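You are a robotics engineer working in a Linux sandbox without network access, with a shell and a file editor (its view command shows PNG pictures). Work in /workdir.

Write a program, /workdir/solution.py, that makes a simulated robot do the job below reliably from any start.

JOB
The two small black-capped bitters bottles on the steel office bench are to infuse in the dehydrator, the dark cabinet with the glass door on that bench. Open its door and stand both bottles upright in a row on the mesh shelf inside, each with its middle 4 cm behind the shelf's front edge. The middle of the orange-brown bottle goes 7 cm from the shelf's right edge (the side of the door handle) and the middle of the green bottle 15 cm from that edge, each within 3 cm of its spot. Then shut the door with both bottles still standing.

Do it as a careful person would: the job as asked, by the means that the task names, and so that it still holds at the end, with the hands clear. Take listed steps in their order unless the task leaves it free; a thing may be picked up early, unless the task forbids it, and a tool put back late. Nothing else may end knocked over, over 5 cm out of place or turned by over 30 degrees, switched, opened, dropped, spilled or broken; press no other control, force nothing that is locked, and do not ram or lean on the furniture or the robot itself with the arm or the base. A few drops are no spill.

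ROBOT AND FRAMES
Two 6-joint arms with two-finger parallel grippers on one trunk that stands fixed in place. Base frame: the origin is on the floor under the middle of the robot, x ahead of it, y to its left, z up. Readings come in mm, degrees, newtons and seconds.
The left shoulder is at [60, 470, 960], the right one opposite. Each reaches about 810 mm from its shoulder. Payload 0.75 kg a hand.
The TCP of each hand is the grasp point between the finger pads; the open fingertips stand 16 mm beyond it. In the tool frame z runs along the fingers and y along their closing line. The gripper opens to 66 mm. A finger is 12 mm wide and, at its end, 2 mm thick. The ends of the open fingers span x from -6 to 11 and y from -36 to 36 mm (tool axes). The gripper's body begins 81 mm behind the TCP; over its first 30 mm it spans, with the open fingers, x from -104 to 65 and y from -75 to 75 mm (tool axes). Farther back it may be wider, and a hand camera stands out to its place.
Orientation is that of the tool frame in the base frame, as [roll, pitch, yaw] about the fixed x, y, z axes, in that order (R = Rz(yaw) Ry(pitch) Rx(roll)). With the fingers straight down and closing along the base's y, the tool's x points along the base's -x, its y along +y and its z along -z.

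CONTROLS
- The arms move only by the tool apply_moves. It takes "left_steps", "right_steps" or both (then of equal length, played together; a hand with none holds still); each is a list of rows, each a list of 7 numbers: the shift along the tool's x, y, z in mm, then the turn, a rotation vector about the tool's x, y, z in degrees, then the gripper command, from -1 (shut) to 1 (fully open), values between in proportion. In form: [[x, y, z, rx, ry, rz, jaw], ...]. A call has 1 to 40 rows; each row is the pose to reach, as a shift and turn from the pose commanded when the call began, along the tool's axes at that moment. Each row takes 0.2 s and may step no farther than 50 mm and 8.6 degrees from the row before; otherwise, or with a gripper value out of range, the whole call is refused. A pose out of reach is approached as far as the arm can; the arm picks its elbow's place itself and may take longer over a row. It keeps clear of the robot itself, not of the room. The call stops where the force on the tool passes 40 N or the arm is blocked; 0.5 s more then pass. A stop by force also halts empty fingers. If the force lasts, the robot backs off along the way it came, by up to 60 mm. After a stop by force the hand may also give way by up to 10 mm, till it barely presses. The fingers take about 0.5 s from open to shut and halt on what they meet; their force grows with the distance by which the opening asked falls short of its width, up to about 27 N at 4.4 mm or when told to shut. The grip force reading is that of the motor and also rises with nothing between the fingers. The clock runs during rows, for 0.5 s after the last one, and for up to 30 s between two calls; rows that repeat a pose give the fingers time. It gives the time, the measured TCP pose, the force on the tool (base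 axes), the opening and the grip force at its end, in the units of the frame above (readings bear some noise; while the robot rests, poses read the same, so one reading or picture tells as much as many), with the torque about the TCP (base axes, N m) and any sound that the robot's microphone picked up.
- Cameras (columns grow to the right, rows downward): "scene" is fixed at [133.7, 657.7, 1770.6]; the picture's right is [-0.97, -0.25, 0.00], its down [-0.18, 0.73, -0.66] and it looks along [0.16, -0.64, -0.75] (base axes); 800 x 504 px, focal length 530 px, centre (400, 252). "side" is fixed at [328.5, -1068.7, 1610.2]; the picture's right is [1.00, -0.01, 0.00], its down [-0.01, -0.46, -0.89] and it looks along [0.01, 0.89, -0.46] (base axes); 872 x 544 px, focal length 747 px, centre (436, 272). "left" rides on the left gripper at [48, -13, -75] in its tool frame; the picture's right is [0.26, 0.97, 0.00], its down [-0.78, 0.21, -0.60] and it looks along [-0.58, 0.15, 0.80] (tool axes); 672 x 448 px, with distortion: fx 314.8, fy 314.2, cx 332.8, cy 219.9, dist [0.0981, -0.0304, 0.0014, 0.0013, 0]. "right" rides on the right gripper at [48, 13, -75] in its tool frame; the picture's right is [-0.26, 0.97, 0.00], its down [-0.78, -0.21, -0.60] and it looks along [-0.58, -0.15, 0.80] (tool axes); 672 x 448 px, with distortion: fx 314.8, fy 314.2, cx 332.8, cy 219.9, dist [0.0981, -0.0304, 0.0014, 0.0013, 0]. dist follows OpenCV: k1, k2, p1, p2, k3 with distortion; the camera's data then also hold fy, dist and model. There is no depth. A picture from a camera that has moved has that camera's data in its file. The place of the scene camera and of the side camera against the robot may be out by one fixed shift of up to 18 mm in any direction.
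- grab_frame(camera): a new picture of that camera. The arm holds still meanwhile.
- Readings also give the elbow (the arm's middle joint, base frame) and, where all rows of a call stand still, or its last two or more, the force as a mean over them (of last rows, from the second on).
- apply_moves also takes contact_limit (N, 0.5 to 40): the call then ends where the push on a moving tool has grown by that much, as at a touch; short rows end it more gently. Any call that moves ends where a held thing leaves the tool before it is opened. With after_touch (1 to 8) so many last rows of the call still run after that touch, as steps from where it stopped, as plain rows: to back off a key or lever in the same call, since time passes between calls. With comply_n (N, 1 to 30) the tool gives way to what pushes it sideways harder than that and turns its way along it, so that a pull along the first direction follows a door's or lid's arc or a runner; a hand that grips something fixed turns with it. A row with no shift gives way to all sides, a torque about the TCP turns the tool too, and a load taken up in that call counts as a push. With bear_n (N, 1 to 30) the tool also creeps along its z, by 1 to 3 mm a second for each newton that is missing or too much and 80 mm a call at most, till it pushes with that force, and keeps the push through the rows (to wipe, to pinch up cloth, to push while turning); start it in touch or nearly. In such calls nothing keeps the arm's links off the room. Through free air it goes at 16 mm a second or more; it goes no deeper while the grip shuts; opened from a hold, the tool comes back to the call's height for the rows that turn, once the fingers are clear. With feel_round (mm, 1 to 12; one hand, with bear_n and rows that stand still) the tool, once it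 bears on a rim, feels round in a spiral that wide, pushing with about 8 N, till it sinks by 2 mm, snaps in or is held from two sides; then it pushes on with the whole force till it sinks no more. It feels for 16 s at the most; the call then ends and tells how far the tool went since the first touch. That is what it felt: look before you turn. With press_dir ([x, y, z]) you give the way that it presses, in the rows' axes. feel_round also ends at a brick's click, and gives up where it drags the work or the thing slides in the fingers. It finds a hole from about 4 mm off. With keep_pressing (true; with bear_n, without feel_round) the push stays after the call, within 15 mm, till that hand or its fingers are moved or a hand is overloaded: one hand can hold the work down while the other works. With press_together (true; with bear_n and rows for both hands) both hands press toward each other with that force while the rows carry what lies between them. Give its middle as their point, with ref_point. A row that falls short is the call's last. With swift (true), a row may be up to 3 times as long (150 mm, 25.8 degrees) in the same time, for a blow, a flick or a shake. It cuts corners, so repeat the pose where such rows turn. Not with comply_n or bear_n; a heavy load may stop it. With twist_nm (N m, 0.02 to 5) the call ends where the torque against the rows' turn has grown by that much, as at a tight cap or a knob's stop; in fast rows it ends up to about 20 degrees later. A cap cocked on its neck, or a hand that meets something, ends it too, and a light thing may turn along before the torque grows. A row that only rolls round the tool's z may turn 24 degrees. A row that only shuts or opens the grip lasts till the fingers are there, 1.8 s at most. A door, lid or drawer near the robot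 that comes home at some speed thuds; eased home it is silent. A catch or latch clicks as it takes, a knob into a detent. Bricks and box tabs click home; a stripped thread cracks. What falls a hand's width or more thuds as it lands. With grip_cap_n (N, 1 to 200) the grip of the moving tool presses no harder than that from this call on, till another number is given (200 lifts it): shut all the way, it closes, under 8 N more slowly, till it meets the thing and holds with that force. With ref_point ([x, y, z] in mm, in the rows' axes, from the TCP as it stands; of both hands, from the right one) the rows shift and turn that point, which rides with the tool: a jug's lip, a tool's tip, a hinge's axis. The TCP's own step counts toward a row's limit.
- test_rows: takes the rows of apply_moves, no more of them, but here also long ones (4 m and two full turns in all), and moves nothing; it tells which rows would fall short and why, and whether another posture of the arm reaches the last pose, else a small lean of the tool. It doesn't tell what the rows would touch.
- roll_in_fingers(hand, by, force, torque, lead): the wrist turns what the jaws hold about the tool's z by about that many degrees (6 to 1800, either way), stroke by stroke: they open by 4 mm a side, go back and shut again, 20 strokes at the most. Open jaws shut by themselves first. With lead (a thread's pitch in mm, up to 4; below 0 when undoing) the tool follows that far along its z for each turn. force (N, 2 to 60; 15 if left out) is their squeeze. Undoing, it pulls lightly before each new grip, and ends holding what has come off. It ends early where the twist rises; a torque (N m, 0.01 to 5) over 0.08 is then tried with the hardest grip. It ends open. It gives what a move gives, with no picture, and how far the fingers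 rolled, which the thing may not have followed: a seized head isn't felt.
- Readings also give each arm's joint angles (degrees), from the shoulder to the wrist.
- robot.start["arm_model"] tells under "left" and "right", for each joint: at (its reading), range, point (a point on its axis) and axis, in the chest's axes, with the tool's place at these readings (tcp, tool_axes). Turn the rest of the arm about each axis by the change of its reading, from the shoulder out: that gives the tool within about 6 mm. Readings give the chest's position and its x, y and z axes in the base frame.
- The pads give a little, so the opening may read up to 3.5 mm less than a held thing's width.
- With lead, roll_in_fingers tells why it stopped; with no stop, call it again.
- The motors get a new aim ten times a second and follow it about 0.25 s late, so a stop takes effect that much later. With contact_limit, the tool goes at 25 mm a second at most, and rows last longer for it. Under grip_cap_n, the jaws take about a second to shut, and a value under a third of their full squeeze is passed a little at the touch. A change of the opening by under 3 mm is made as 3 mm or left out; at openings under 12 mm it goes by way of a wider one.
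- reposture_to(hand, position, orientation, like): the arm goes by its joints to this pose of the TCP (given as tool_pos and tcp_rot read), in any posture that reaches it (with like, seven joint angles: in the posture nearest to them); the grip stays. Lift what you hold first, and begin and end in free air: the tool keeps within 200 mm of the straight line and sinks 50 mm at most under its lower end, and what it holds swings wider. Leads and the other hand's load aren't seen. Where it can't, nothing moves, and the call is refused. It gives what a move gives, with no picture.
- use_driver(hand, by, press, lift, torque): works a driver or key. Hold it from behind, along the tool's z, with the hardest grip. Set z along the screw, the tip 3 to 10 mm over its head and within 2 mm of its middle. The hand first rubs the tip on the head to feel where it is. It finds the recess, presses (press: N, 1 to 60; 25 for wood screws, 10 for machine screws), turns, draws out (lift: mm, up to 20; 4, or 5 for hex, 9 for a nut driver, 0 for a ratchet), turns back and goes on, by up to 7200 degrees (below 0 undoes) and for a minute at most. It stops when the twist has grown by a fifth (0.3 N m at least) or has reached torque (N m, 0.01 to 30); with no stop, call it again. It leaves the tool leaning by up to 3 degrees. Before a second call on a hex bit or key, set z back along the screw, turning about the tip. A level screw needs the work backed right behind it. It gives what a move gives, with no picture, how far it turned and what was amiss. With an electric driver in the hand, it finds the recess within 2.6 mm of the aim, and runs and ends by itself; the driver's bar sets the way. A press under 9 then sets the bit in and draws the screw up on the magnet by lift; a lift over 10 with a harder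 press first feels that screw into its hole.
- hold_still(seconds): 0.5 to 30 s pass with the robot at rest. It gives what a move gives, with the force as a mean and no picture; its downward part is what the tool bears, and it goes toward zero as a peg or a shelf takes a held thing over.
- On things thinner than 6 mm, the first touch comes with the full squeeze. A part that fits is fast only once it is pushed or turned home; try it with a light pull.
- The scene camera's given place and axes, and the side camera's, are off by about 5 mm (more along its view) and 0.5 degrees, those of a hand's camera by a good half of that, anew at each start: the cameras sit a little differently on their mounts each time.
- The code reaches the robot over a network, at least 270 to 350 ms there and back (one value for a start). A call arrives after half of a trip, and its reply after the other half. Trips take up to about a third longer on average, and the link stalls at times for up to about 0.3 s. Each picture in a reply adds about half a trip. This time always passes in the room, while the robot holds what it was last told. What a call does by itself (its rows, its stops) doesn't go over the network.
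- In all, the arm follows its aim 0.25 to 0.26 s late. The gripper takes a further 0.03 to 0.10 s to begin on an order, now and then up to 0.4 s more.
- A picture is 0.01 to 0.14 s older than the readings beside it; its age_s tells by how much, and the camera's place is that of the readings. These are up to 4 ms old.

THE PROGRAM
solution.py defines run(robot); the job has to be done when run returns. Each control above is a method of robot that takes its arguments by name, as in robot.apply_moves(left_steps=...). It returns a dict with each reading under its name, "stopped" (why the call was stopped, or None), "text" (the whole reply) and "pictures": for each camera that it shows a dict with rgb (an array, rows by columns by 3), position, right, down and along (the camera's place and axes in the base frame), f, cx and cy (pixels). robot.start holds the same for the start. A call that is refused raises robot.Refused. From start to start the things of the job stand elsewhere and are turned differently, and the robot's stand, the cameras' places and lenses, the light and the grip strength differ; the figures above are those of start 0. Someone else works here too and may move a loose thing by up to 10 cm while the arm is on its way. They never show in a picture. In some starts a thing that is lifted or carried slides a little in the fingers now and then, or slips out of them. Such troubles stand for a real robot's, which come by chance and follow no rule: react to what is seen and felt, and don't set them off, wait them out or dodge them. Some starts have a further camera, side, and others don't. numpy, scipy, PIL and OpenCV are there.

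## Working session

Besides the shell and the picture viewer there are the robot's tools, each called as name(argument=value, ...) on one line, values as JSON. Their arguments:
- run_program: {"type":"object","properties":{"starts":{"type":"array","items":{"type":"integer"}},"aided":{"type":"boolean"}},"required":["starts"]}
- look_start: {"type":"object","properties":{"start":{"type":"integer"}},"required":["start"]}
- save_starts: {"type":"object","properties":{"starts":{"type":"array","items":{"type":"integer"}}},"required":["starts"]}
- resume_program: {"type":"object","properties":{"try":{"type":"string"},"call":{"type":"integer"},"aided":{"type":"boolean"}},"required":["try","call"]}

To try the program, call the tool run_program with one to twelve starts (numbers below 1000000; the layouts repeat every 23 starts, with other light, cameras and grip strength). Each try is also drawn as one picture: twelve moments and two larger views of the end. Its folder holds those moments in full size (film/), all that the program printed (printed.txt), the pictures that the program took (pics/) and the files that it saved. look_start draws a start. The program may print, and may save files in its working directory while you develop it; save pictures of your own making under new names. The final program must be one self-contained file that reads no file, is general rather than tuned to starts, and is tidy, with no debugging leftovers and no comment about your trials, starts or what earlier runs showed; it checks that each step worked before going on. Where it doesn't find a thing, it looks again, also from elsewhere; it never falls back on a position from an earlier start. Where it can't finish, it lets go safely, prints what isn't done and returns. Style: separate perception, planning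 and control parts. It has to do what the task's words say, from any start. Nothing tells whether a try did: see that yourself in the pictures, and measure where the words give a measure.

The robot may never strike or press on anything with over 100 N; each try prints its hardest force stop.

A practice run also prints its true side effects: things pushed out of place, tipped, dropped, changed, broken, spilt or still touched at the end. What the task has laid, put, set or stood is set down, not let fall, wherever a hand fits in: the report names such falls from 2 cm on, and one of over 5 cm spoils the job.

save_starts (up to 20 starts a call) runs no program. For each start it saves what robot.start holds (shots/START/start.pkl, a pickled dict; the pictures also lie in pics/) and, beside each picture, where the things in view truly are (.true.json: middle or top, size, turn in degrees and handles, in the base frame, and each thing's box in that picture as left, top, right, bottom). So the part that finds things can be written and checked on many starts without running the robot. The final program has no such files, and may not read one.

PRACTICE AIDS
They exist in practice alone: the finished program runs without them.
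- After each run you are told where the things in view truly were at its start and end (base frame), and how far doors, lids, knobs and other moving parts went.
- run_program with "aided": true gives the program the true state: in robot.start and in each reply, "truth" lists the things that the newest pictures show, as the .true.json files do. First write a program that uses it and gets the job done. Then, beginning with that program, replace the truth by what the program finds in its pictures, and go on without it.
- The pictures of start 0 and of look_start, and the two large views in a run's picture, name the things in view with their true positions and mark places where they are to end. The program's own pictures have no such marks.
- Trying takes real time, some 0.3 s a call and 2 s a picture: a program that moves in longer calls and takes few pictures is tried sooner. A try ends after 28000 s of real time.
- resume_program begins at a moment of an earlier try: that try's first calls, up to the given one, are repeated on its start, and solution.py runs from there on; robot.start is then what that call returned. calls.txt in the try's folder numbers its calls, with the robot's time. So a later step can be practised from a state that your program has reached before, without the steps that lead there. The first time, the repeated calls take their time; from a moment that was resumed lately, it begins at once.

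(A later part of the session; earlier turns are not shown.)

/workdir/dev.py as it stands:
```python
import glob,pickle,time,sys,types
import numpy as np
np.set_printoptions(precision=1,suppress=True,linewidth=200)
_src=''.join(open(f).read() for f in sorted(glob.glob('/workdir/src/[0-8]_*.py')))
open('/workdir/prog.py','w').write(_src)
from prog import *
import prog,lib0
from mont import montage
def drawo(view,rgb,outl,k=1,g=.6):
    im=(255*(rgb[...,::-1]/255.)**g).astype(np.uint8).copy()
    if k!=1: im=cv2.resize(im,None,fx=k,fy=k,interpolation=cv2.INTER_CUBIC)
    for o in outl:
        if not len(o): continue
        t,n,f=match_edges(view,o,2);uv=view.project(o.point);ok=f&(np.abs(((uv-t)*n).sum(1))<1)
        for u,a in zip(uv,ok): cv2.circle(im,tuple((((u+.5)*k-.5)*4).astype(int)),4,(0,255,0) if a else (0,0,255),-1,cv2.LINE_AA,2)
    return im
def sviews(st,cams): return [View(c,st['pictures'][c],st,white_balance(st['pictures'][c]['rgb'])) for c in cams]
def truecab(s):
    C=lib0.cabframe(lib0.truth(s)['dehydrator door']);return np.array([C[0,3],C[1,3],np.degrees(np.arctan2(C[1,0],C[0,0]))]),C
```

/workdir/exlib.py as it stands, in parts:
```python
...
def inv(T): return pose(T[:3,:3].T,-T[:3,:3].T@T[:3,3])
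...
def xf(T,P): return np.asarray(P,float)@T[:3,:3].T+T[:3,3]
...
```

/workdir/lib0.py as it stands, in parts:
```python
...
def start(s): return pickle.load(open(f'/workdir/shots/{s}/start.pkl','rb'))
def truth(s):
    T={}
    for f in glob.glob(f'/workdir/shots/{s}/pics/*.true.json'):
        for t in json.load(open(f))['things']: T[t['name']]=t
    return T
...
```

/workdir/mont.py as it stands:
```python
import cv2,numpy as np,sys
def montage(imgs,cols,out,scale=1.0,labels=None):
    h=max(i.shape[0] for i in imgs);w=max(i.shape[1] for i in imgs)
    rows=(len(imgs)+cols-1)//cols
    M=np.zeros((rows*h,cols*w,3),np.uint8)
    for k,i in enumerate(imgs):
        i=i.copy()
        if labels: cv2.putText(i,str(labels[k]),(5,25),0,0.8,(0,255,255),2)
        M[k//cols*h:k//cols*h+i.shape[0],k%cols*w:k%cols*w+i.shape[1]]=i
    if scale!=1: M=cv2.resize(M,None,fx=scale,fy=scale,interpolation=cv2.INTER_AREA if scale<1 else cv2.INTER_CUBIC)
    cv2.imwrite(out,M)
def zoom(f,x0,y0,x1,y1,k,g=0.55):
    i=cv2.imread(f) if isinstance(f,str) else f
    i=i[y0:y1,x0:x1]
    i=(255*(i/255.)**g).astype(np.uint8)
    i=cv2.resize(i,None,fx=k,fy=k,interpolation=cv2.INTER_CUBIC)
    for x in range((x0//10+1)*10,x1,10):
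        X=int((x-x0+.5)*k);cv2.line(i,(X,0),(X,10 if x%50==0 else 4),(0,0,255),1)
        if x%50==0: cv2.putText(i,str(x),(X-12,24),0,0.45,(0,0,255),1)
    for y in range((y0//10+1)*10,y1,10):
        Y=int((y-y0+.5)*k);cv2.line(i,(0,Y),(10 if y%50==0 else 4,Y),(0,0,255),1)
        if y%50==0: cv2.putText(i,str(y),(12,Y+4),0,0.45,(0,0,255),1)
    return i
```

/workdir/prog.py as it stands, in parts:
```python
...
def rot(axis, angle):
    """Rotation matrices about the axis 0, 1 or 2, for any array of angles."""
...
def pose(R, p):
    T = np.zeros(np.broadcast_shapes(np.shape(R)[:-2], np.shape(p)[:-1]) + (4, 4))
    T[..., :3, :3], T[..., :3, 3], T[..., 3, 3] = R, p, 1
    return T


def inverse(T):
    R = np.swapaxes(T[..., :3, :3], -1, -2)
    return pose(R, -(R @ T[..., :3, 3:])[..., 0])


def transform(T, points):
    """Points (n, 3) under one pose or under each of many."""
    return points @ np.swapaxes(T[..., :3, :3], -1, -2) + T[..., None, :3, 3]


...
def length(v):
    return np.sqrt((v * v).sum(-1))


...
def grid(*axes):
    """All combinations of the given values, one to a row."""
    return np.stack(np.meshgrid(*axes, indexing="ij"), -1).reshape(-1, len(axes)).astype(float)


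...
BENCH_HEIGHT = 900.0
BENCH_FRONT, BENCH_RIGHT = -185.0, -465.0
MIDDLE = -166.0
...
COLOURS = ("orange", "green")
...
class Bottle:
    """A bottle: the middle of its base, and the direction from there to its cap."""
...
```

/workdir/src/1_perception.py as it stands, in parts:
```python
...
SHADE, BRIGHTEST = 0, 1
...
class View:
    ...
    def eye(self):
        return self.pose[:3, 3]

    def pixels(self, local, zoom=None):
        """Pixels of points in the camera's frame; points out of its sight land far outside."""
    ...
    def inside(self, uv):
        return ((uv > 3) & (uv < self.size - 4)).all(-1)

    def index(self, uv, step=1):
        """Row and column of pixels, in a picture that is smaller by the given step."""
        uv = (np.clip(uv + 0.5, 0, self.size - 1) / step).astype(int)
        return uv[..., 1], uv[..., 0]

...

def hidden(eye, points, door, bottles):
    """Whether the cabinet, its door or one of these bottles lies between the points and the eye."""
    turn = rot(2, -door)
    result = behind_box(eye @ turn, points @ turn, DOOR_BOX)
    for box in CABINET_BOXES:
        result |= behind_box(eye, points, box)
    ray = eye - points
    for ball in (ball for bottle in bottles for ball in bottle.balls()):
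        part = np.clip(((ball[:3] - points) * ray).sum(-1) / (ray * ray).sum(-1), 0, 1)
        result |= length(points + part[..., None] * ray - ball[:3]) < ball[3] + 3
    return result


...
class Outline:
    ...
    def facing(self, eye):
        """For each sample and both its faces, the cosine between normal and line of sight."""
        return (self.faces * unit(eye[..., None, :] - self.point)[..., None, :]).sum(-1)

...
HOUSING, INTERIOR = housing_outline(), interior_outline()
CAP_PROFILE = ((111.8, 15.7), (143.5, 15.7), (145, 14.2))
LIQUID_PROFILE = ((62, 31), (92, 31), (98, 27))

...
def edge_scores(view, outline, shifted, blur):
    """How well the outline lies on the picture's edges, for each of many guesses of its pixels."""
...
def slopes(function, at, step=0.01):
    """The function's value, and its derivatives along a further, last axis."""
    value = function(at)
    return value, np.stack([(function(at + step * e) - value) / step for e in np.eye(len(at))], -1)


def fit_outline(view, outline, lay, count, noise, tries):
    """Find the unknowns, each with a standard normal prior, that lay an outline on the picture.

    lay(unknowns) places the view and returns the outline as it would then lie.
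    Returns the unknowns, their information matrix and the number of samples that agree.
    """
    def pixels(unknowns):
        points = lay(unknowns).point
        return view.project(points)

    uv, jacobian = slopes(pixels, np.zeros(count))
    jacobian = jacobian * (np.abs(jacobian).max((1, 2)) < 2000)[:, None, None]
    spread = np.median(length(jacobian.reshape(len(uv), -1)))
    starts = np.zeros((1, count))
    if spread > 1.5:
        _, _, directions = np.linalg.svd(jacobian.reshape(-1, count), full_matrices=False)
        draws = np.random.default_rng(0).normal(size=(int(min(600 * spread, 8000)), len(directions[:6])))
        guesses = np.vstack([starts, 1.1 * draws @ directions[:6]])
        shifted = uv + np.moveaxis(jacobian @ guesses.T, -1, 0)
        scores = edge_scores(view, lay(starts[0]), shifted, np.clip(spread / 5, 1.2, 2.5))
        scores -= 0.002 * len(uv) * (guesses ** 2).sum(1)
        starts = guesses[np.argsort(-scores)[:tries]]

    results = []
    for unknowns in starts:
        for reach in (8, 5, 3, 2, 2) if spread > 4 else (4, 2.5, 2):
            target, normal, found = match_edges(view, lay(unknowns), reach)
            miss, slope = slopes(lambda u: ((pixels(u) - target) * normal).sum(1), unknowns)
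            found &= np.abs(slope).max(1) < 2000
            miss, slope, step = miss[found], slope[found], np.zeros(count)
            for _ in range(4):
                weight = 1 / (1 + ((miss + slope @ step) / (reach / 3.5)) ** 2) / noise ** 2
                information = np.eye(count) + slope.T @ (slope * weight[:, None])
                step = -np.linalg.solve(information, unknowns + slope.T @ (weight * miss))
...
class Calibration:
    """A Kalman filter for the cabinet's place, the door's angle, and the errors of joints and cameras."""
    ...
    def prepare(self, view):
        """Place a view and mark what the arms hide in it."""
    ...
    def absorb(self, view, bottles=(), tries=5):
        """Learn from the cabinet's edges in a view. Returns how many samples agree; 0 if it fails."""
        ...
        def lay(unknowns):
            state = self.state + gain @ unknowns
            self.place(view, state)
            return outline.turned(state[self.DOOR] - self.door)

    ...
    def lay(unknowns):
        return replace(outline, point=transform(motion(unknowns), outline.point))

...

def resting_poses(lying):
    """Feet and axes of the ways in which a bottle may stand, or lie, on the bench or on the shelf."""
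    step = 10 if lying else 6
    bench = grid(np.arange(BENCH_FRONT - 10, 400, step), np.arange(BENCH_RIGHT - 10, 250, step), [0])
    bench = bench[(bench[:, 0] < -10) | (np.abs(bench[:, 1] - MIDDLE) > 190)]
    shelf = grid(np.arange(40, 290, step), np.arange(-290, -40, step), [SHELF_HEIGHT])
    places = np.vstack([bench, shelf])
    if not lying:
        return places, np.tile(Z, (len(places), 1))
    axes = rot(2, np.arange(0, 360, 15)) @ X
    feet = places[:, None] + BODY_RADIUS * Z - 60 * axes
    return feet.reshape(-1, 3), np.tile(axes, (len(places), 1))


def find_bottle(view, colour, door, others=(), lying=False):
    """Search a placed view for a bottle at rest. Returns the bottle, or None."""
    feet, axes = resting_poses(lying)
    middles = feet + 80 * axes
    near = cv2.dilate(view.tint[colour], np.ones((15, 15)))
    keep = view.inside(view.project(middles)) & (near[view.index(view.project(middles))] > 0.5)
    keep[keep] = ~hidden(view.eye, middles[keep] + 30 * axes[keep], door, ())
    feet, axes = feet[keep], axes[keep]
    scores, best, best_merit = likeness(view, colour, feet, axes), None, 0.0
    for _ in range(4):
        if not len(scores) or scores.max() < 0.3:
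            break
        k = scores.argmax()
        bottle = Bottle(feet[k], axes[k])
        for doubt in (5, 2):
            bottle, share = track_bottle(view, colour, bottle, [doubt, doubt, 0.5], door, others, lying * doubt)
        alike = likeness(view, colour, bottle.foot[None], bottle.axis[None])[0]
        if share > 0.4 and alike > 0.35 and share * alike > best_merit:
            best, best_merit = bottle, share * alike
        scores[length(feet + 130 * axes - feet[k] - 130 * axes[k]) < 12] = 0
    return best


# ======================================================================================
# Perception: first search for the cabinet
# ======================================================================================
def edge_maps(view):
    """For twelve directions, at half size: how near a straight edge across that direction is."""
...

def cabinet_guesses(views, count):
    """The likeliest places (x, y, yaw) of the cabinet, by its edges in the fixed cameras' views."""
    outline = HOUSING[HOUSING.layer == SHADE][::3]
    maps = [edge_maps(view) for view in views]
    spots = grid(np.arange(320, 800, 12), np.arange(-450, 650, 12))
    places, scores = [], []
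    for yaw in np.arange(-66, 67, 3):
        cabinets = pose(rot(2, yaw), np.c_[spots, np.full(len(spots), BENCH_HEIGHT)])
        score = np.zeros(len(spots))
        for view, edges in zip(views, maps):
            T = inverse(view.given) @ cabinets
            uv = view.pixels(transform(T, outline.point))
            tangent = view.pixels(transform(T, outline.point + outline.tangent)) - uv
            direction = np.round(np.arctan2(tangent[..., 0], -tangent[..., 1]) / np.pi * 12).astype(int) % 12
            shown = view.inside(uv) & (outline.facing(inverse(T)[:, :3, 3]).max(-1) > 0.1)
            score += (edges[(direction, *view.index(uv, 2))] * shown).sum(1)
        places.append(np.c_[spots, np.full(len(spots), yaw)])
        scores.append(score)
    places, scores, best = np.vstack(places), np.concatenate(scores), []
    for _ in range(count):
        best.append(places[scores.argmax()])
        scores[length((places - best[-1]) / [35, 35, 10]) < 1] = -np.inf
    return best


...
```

```bash
cd /workdir; python - <<'E'
s=open('src/1_perception.py').read()
s=s.replace('''CAP_PROFILE = ((111.8, 15.7), (143.5, 15.7), (145, 14.2))
LIQUID_PROFILE = ((62, 31), (92, 31), (98, 27))''','''CAP_PROFILE = ((112.3, 15.85), (144.1, 15.85), (145, 15))
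LIQUID_PROFILE = ((62, 30.8), (93, 30.8), (97.5, 27.7))''')
s=s.replace('np.arange(BENCH_RIGHT - 10, 250, step)','np.arange(BENCH_RIGHT - 10, 60, step)')
s=s.replace('''def find_bottle(view, colour, door, others=(), lying=False):
    """Search a placed view for a bottle at rest. Returns the bottle, or None."""
    feet, axes = resting_poses(lying)
''','''def find_bottle(view, colour, poses, door, others=()):
    """Search a placed view for a bottle near one of these poses. Returns the bottle, or None."""
    feet, axes = poses
''')
s=s.replace('''door, others, lying * doubt)''','''door, others,
                                         sway=0 if bottle.upright else doubt)''')
s=s.replace('''    return best


# ======================================================================================
# Perception: first''','''            DBG.append((share, alike))
    return best


DBG = []
# ======================================================================================
# Perception: first'''.replace('            DBG.append((share, alike))\n',''))
s=s.replace('''        if share > 0.4 and alike''','''        DBG.append((round(share, 2), round(alike, 2)))
        if share > 0.4 and alike''')
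open('src/1_perception.py','w').write(s)
E
cat > t7.py <<'E'
from dev import *
NAME={'orange':'orange bitters bottle','green':'celery bitters bottle'}
for s in range(int(sys.argv[1]),40,2):
    st=lib0.start(s);t,C=truecab(s);T=lib0.truth(s)
    B={c:Bottle(lib0.xf(lib0.inv(C),[*T[NAME[c]]['centre'][:2],900])) for c in COLOURS}
    cal=Calibration(*t);out=[]
    for v in sviews(st,['scene','side','right']):
        a=cal.absorb(v);out.append(f'| {v.camera[:2]} {a:.0f}')
        for c in COLOURS:
            prog.DBG.clear();f=find_bottle(v,c,resting_poses(False),0)
            b=max(prog.DBG,key=lambda x:x[0]*x[1],default=(0,0))
            out.append(('%4.0f'%length(f.foot-B[c].foot) if f else '   -')+' (%.2f %.2f)'%b)
    print('%2d'%s,*out,flush=True)
E
export OMP_NUM_THREADS=1 OPENBLAS_NUM_THREADS=1; (python t7.py 0 > v/s1.txt &  python t7.py 1 > v/s2.txt; wait); sort -n v/s1.txt v/s2.txt
```

```text
 0 | sc 214    2 (0.76 0.57)    2 (0.65 0.53) | si 157    3 (0.82 0.71)    3 (0.80 0.68) | ri 36    4 (0.80 0.61)    3 (0.74 0.80)
 1 | sc 181    1 (0.76 0.57)    2 (0.70 0.41) | si 119    1 (0.65 0.77)    1 (0.71 0.66) | ri 30   13 (0.67 0.48)    - (0.38 0.80)
 2 | sc 140    2 (0.77 0.58)    1 (0.61 0.77) | si 142    1 (0.80 0.72)    2 (0.64 0.52) | ri 34    2 (0.77 0.55)    1 (0.73 0.82)
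 3 | sc 165    1 (0.71 0.58)    1 (0.71 0.55) | si 58   10 (0.74 0.40)    8 (0.78 0.70) | ri 35    3 (0.87 0.59)    1 (0.78 0.74)
 4 | sc 99    3 (0.71 0.71)    3 (0.68 0.58) | si 127    2 (0.82 0.78)    - (0.70 0.29) | ri 0    - (0.53 0.31)    4 (0.57 0.70)
 5 | sc 149    1 (0.75 0.68)    1 (0.66 0.66) | si 134    0 (0.81 0.70)    2 (0.71 0.66) | ri 34    1 (0.84 0.62)    2 (0.80 0.83)
 6 | sc 169    1 (0.80 0.81)    1 (0.71 0.81) | si 171    1 (0.79 0.82)    1 (0.80 0.82) | ri 40    - (0.79 0.25)    5 (0.76 0.60)
 7 | sc 120    6 (0.73 0.63)    7 (0.81 0.44) | si 160   10 (0.80 0.83)    6 (0.69 0.60) | ri 0   11 (0.77 0.38)   14 (0.73 0.77)
 8 | sc 160    2 (0.69 0.54)    2 (0.68 0.51) | si 111    4 (0.74 0.65)    4 (0.74 0.75) | ri 0   20 (0.46 0.38)   23 (0.47 0.71)
 9 | sc 88   10 (0.69 0.75)    8 (0.75 0.81) | si 0   10 (0.71 0.71)   11 (0.62 0.65) | ri 32   12 (0.56 0.61)    - (0.36 0.78)
10 | sc 160    1 (0.87 0.77)    1 (0.82 0.71) | si 106    1 (0.79 0.77)    2 (0.67 0.78) | ri 34    4 (0.81 0.48)    2 (0.76 0.82)
11 | sc 112    2 (0.82 0.71)    1 (0.72 0.75) | si 142    1 (0.77 0.73)    - (0.00 0.00) | ri 27   14 (0.46 0.49)    6 (0.51 0.81)
12 | sc 170    1 (0.84 0.57)    1 (0.73 0.47) | si 122    4 (0.64 0.79)    5 (0.79 0.70) | ri 0   18 (0.42 0.39)   23 (0.60 0.82)
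13 | sc 225    1 (0.82 0.78)    1 (0.66 0.77) | si 137    5 (0.81 0.71)    5 (0.74 0.57) | ri 0    - (0.00 0.00)    - (0.00 0.00)
14 | sc 137    - (0.00 0.00)    6 (0.62 0.66) | si 88    5 (0.70 0.37)    5 (0.71 0.62) | ri 31    3 (0.75 0.53)    3 (0.71 0.82)
15 | sc 114    2 (0.84 0.80)    2 (0.69 0.79) | si 91    3 (0.47 0.71)    5 (0.74 0.73) | ri 30    4 (0.80 0.77)    2 (0.77 0.77)
16 | sc 102    2 (0.77 0.80)    1 (0.75 0.80) | si 121    1 (0.75 0.75)    3 (0.75 0.79) | ri 34    3 (0.84 0.60)    2 (0.76 0.83)
17 | sc 84    1 (0.77 0.72)    1 (0.73 0.54) | si 127    3 (0.75 0.76)    5 (0.76 0.75) | ri 27    5 (0.73 0.62)    5 (0.71 0.83)
18 | sc 203    1 (0.66 0.58)    1 (0.54 0.43) | si 140    4 (0.76 0.81)    2 (0.72 0.56) | ri 34    3 (0.83 0.53)    2 (0.78 0.83)
19 | sc 149    2 (0.78 0.78)    1 (0.73 0.68) | si 124    7 (0.80 0.70)    8 (0.73 0.74) | ri 37    3 (0.81 0.46)    2 (0.76 0.80)
20 | sc 189    2 (0.71 0.54)    2 (0.66 0.55) | si 129    7 (0.84 0.61)    6 (0.82 0.75) | ri 35    5 (0.67 0.78)    3 (0.69 0.72)
21 | sc 134    2 (0.81 0.79)    1 (0.77 0.68) | si 105    3 (0.57 0.73)    - (0.56 0.29) | ri 38    1 (0.79 0.47)    2 (0.68 0.80)
22 | sc 163    2 (0.77 0.59)    2 (0.81 0.59) | si 82    4 (0.64 0.82)    1 (0.52 0.36) | ri 33    6 (0.71 0.58)    4 (0.67 0.81)
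23 | sc 139    2 (0.87 0.74)    2 (0.69 0.73) | si 149    2 (0.63 0.66)    - (0.63 0.27) | ri 38    0 (0.82 0.64)    1 (0.70 0.79)
24 | sc 149    2 (0.83 0.83)    2 (0.73 0.59) | si 174    3 (0.80 0.73)    3 (0.81 0.70) | ri 32    3 (0.58 0.46)    3 (0.66 0.80)
25 | sc 188    0 (0.64 0.43)    1 (0.71 0.48) | si 151    5 (0.61 0.81)    2 (0.59 0.45) | ri 37    2 (0.77 0.47)    1 (0.59 0.80)
26 | sc 115    2 (0.81 0.60)    1 (0.66 0.79) | si 142    1 (0.79 0.76)    2 (0.79 0.79) | ri 37    2 (0.75 0.58)    1 (0.71 0.82)
27 | sc 189    2 (0.77 0.67)    2 (0.77 0.73) | si 122    0 (0.83 0.70)    - (0.00 0.00) | ri 38    6 (0.66 0.56)    3 (0.75 0.80)
28 | sc 146    2 (0.71 0.70)    2 (0.78 0.53) | si 141    2 (0.79 0.75)    3 (0.71 0.77) | ri 34    3 (0.78 0.50)    2 (0.66 0.68)
29 | sc 168    1 (0.78 0.83)    1 (0.71 0.79) | si 121    6 (0.79 0.75)    3 (0.77 0.83) | ri 43    - (0.39 0.34)    2 (0.55 0.60)
30 | sc 111    5 (0.72 0.62)    4 (0.69 0.57) | si 133    2 (0.70 0.80)    3 (0.70 0.67) | ri 0    6 (0.78 0.42)    7 (0.78 0.81)
31 | sc 177    0 (0.67 0.58)    0 (0.60 0.61) | si 147    2 (0.80 0.69)    2 (0.74 0.52) | ri 35    1 (0.83 0.59)    1 (0.79 0.80)
32 | sc 127    2 (0.81 0.76)    2 (0.80 0.75) | si 132    4 (0.71 0.77)    4 (0.50 0.76) | ri 33    3 (0.76 0.61)    2 (0.61 0.83)
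33 | sc 135    4 (0.74 0.64)    3 (0.65 0.72) | si 105    1 (0.82 0.77)    2 (0.78 0.43) | ri 36    3 (0.76 0.56)    2 (0.78 0.80)
34 | sc 129    2 (0.78 0.82)    - (0.60 0.35) | si 126    3 (0.82 0.62)    2 (0.75 0.68) | ri 33   11 (0.41 0.47)    7 (0.47 0.67)
35 | sc 162    1 (0.74 0.53)    1 (0.77 0.43) | si 164    1 (0.87 0.69)    1 (0.73 0.68) | ri 0   11 (0.45 0.37)   14 (0.60 0.81)
36 | sc 205    2 (0.74 0.73)    2 (0.69 0.74) | si 123    3 (0.58 0.71)    3 (0.63 0.69) | ri 0    - (0.00 0.00)    - (0.00 0.00)
37 | sc 198    0 (0.76 0.60)    0 (0.71 0.57) | si 127    4 (0.84 0.74)    3 (0.76 0.74) | ri 31    6 (0.77 0.54)    3 (0.73 0.83)
38 | sc 150    2 (0.77 0.72)    2 (0.68 0.53) | si 132    - (0.00 0.00)    3 (0.73 0.54) | ri 35    1 (0.69 0.70)    1 (0.62 0.79)
39 | sc 148    3 (0.75 0.73)    2 (0.81 0.66) | si 56    3 (0.70 0.74)    4 (0.73 0.78) | ri 36    6 (0.64 0.71)    4 (0.73 0.66)
```

```bash
cd /workdir; python - <<'E'
s=open('src/1_perception.py').read()
s=s.replace('''        DBG.append((round(share, 2), round(alike, 2)))
        if share > 0.4 and alike > 0.35 and share * alike > best_merit:''','''        if share > 0.4 and share * alike > best_merit:''').replace('DBG = []\n','')
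s=s.replace('None, 0.0\n    for _ in range(4):\n        if not len(scores) or scores.max() < 0.3:','None, 0.17\n    for _ in range(4):\n        if not len(scores) or scores.max() < 0.22:')
i=s.index('    uv, jacobian = slopes(pixels, np.zeros(count))');j=s.index('    results = []')
s=s[:i]+'''    uv, jacobian = slopes(pixels, np.zeros(count))
    jacobian = jacobian * (np.abs(jacobian).max((1, 2)) < 2000)[:, None, None]
    spread = np.median(length(jacobian.reshape(len(uv), -1)))
    starts = np.zeros((1, count))
    if spread > 1.5:
        starts = starting_points(view, lay(starts[0]), uv, jacobian, spread, tries)

'''+s[j:]
s=s.replace('''def fit_outline(''','''def starting_points(view, outline, uv, jacobian, spread, count):
    """A few distinct guesses of the unknowns that put the outline near edges, by random search."""
    _, sizes, directions = np.linalg.svd(jacobian.reshape(2 * len(uv), -1), full_matrices=False)
    sizes, directions = sizes[:6] / np.sqrt(len(uv)) + 1e-6, directions[:6]
    motion = np.moveaxis(jacobian @ directions.T, -1, 0).reshape(len(sizes), -1)
    random = np.random.default_rng(0)
    draws = 1.1 * random.normal(size=(int(min(500 * spread, 6000)), len(sizes)))
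    for blur, jitter in ((np.clip(spread / 5, 1.2, 2.5), 1.5), (1.2, 0)):
        scores = edge_scores(view, outline, uv + (draws @ motion).reshape(len(draws), -1, 2), blur)
        scores -= 0.002 * len(uv) * (draws ** 2).sum(1)
        best = []
        for _ in range(20 if jitter else count):
            best.append(draws[scores.argmax()])
            scores[length((draws - best[-1]) * sizes) < 2] = -np.inf
        draws = np.repeat(best, 150, axis=0)
        draws += np.minimum(jitter / sizes, 1) * random.normal(size=draws.shape)
    return np.array(best) @ directions


def fit_outline(''')
s=s.replace("for reach in (8, 5, 3, 2, 2) if spread > 4 else (4, 2.5, 2):","for reach in (5, 3.5, 2.5, 2, 2) if spread > 4 else (4, 2.5, 2):")
i=s.index('def cabinet_guesses')
s=s[:i]+'''def bottles_in_base(views):
    """The feet, in the base frame, of the standing bottles that the fixed cameras show."""
    calibration, feet = Calibration(0, 0, 0), {}
    places = grid(np.arange(150, 900, 6), np.arange(-800, 700, 6), [0])
    for view in views:
        calibration.prepare(view)
        for colour in COLOURS:
            bottle = find_bottle(view, colour, (places, np.tile(Z, (len(places), 1))))
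            if bottle:
                feet.setdefault(colour, bottle.foot + BENCH_HEIGHT * Z)
    return np.array(list(feet.values())).reshape(-1, 3)


def cabinet_guesses(views, count):
    """The likeliest places (x, y, yaw) of the cabinet: by its edges, and with the bottles on its bench."""
    outline = HOUSING[HOUSING.layer == SHADE][::3]
    maps, feet = [edge_maps(view) for view in views], bottles_in_base(views)
    spots = grid(np.arange(320, 800, 12), np.arange(-450, 650, 12), [BENCH_HEIGHT])
    places, scores = [], []
    for yaw in np.arange(-66, 67, 3):
        cabinets = pose(rot(2, yaw), spots)
        score = np.zeros(len(spots))
        for view, edges in zip(views, maps):
            T = inverse(view.given) @ cabinets
            uv = view.pixels(transform(T, outline.point))
            tangent = view.pixels(transform(T, outline.point + outline.tangent)) - uv
            direction = np.round(np.arctan2(tangent[..., 0], -tangent[..., 1]) / np.pi * 12).astype(int) % 12
            shown = view.inside(uv) & (outline.facing(inverse(T)[:, :3, 3]).max(-1) > 0.1)
            score += (edges[(direction, *view.index(uv, 2))] * shown).sum(1)
        places.append(np.c_[spots[:, :2], np.full(len(spots), yaw)])
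        scores.append(score * 1.3 ** on_bench(transform(inverse(cabinets), feet), slack=10).sum(1))
    places, scores, best = np.vstack(places), np.concatenate(scores), []
    for _ in range(count):
        best.append(places[scores.argmax()])
        scores[length((places - best[-1]) / [35, 35, 10]) < 1] = -np.inf
    return best


def find_cabinet(views):
    """Distinct places (x, y, yaw) of the cabinet that explain the fixed cameras' views, the best first."""
    found, places = [], []
    for guess in cabinet_guesses(views, 6):
        calibration = Calibration(*guess)
        support = sum(calibration.absorb(view, tries=3) for view in views)
        found.append((support, calibration.state[[0, 1, 3]]))
    for _, place in sorted(found, key=lambda pair: -pair[0]):
        if all(length((place - other) / [35, 35, 8]) > 1 for other in places):
            places.append(place)
    return places
'''
s=s.replace('''    bench = grid(np.arange(BENCH_FRONT - 10, 400, step), np.arange(BENCH_RIGHT - 10, 60, step), [0])
    bench = bench[(bench[:, 0] < -10) | (np.abs(bench[:, 1] - MIDDLE) > 190)]
''','''    bench = grid(np.arange(-250, 400, step), np.arange(-550, 100, step), [0])
    bench = bench[on_bench(bench, slack=10)]
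''')
s=s.replace('''def resting_poses(lying):''','''def on_bench(points, slack):
    """Whether points lie over the free part of the bench, in front of the cabinet or to its right."""
    x, y = points[..., 0], points[..., 1]
    within = (x > BENCH_FRONT - slack) & (x < 400) & (y > BENCH_RIGHT - slack) & (y < 50)
    return within & ((x < slack - 20) | (y < slack - 355))


def resting_poses(lying):''')
s=s.replace('''def hidden(eye, points, door, bottles):
    """Whether the cabinet, its door or one of these bottles lies between the points and the eye."""
''','''def hidden(eye, points, door, bottles):
    """Whether the cabinet, its door or one of these bottles lies between the points and the eye.

    With door None the cabinet's place is not known yet, and nothing counts as hidden.
    """
    if door is None:
        return np.zeros(len(points), bool)
''')
s=s.replace('def find_bottle(view, colour, poses, door, others=()):','def find_bottle(view, colour, poses, door=None, others=()):')
open('src/1_perception.py','w').write(s)
E
cat > t3.py <<'E'
from dev import *
for s in range(int(sys.argv[1]),40,2):
    st=lib0.start(s);t,C=truecab(s);out=[]
    for cam in (['scene'],['scene','side']):
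        t0=time.time();F=find_cabinet(sviews(st,cam));out+=['| %.0fs'%(time.time()-t0),(F[0]-t).round(),len(F)]
    print('%2d'%s,*out,flush=True)
E
export OMP_NUM_THREADS=1 OPENBLAS_NUM_THREADS=1; (python t3.py 0 > v/s1.txt &  python t3.py 1 > v/s2.txt; wait); sort -n v/s1.txt v/s2.txt
```

```text
 0 | 5s [-14.  -8.  -0.] 4 | 11s [-8. -5.  0.] 3
 1 | 5s [-10.  10.   0.] 4 | 11s [-9. 13.  0.] 2
 2 | 5s [-1. 16.  0.] 3 | 10s [-1. 14.  0.] 1
 3 | 5s [3. 9. 0.] 4 | 11s [ 3. 10.  0.] 3
 4 | 5s [-3. 16. -1.] 5 | 10s [-0. 15. -0.] 3
 5 | 5s [-5.  7. -0.] 4 | 10s [-9.  4. -0.] 2
 6 | 5s [-7. -0.  0.] 2 | 11s [ 0. 13.  0.] 3
 7 | 5s [11. 59. -1.] 3 | 10s [12. 36. -0.] 3
 8 | 5s [ 3. -3.  0.] 5 | 11s [ 5. -6.  1.] 4
 9 | 5s [-4.  3.  1.] 4 | 10s [-8.  3. -0.] 4
10 | 5s [-7.  8. -0.] 1 | 11s [12.  5. -0.] 3
11 | 5s [-4. 14. -1.] 5 | 10s [-3.  7. -0.] 2
12 | 5s [ 2. 13.  0.] 5 | 10s [ 2. 13.  0.] 6
13 | 5s [ 2. -1.  0.] 3 | 11s [ 9. -1. -0.] 4
14 | 5s [-5. 19. -0.] 5 | 10s [-10.   5.   0.] 5
15 | 5s [-4. -8.  0.] 5 | 10s [-2. -2.  0.] 3
16 | 5s [19. -6. -0.] 4 | 11s [10. -2. -1.] 3
17 | 5s [-5. -4. -1.] 3 | 10s [-5. -8. -1.] 2
18 | 5s [-15.  18.   0.] 3 | 11s [-10.  -3.   0.] 1
19 | 5s [-4. -4. -0.] 3 | 11s [ -4. -29.  -1.] 1
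20 | 5s [ 1.  8. -0.] 3 | 11s [1. 6. 0.] 2
21 | 5s [-2.  3. -0.] 2 | 10s [-3.  6. -0.] 2
22 | 5s [-1. 19.  0.] 4 | 10s [-15.  16.  -0.] 3
23 | 5s [-18. -36.   0.] 3 | 10s [-1.  5.  0.] 2
24 | 5s [-5.  1. -0.] 2 | 11s [ 13. -15.  -0.] 2
25 | 5s [-17.  -2.  -1.] 3 | 11s [-13.  -5.  -0.] 4
26 | 5s [  9. -21.  -1.] 3 | 11s [  7. -16.  -0.] 1
27 | 6s [16. -0.  0.] 3 | 10s [16.  1.  0.] 3
28 | 5s [-10.   7.  -0.] 5 | 11s [-12.  -9.  -0.] 2
29 | 5s [-8.  6.  0.] 4 | 10s [-11.   5.   0.] 1
30 | 5s [ 12. -23.  -0.] 5 | 10s [12.  6. -0.] 2
31 | 5s [14.  0.  1.] 5 | 10s [4. 4. 1.] 2
32 | 5s [ -8. -25.   1.] 4 | 11s [4. 4. 0.] 3
33 | 5s [ 4. 21.  0.] 4 | 10s [2. 7. 0.] 2
34 | 5s [4. 9. 0.] 3 | 10s [-4. -3.  1.] 2
35 | 5s [ 6.  7. -0.] 6 | 10s [ 7.  2. -0.] 5
36 | 5s [ 1. 13.  0.] 3 | 10s [ 5. 13.  0.] 2
37 | 5s [-17.  -2.   1.] 4 | 11s [-11.  -7.   0.] 2
38 | 5s [ 1. 28. -1.] 4 | 10s [-4. 18. -1.] 2
39 | 5s [ 5. 26.  0.] 4 | 11s [ 6. 18.  0.] 4
```

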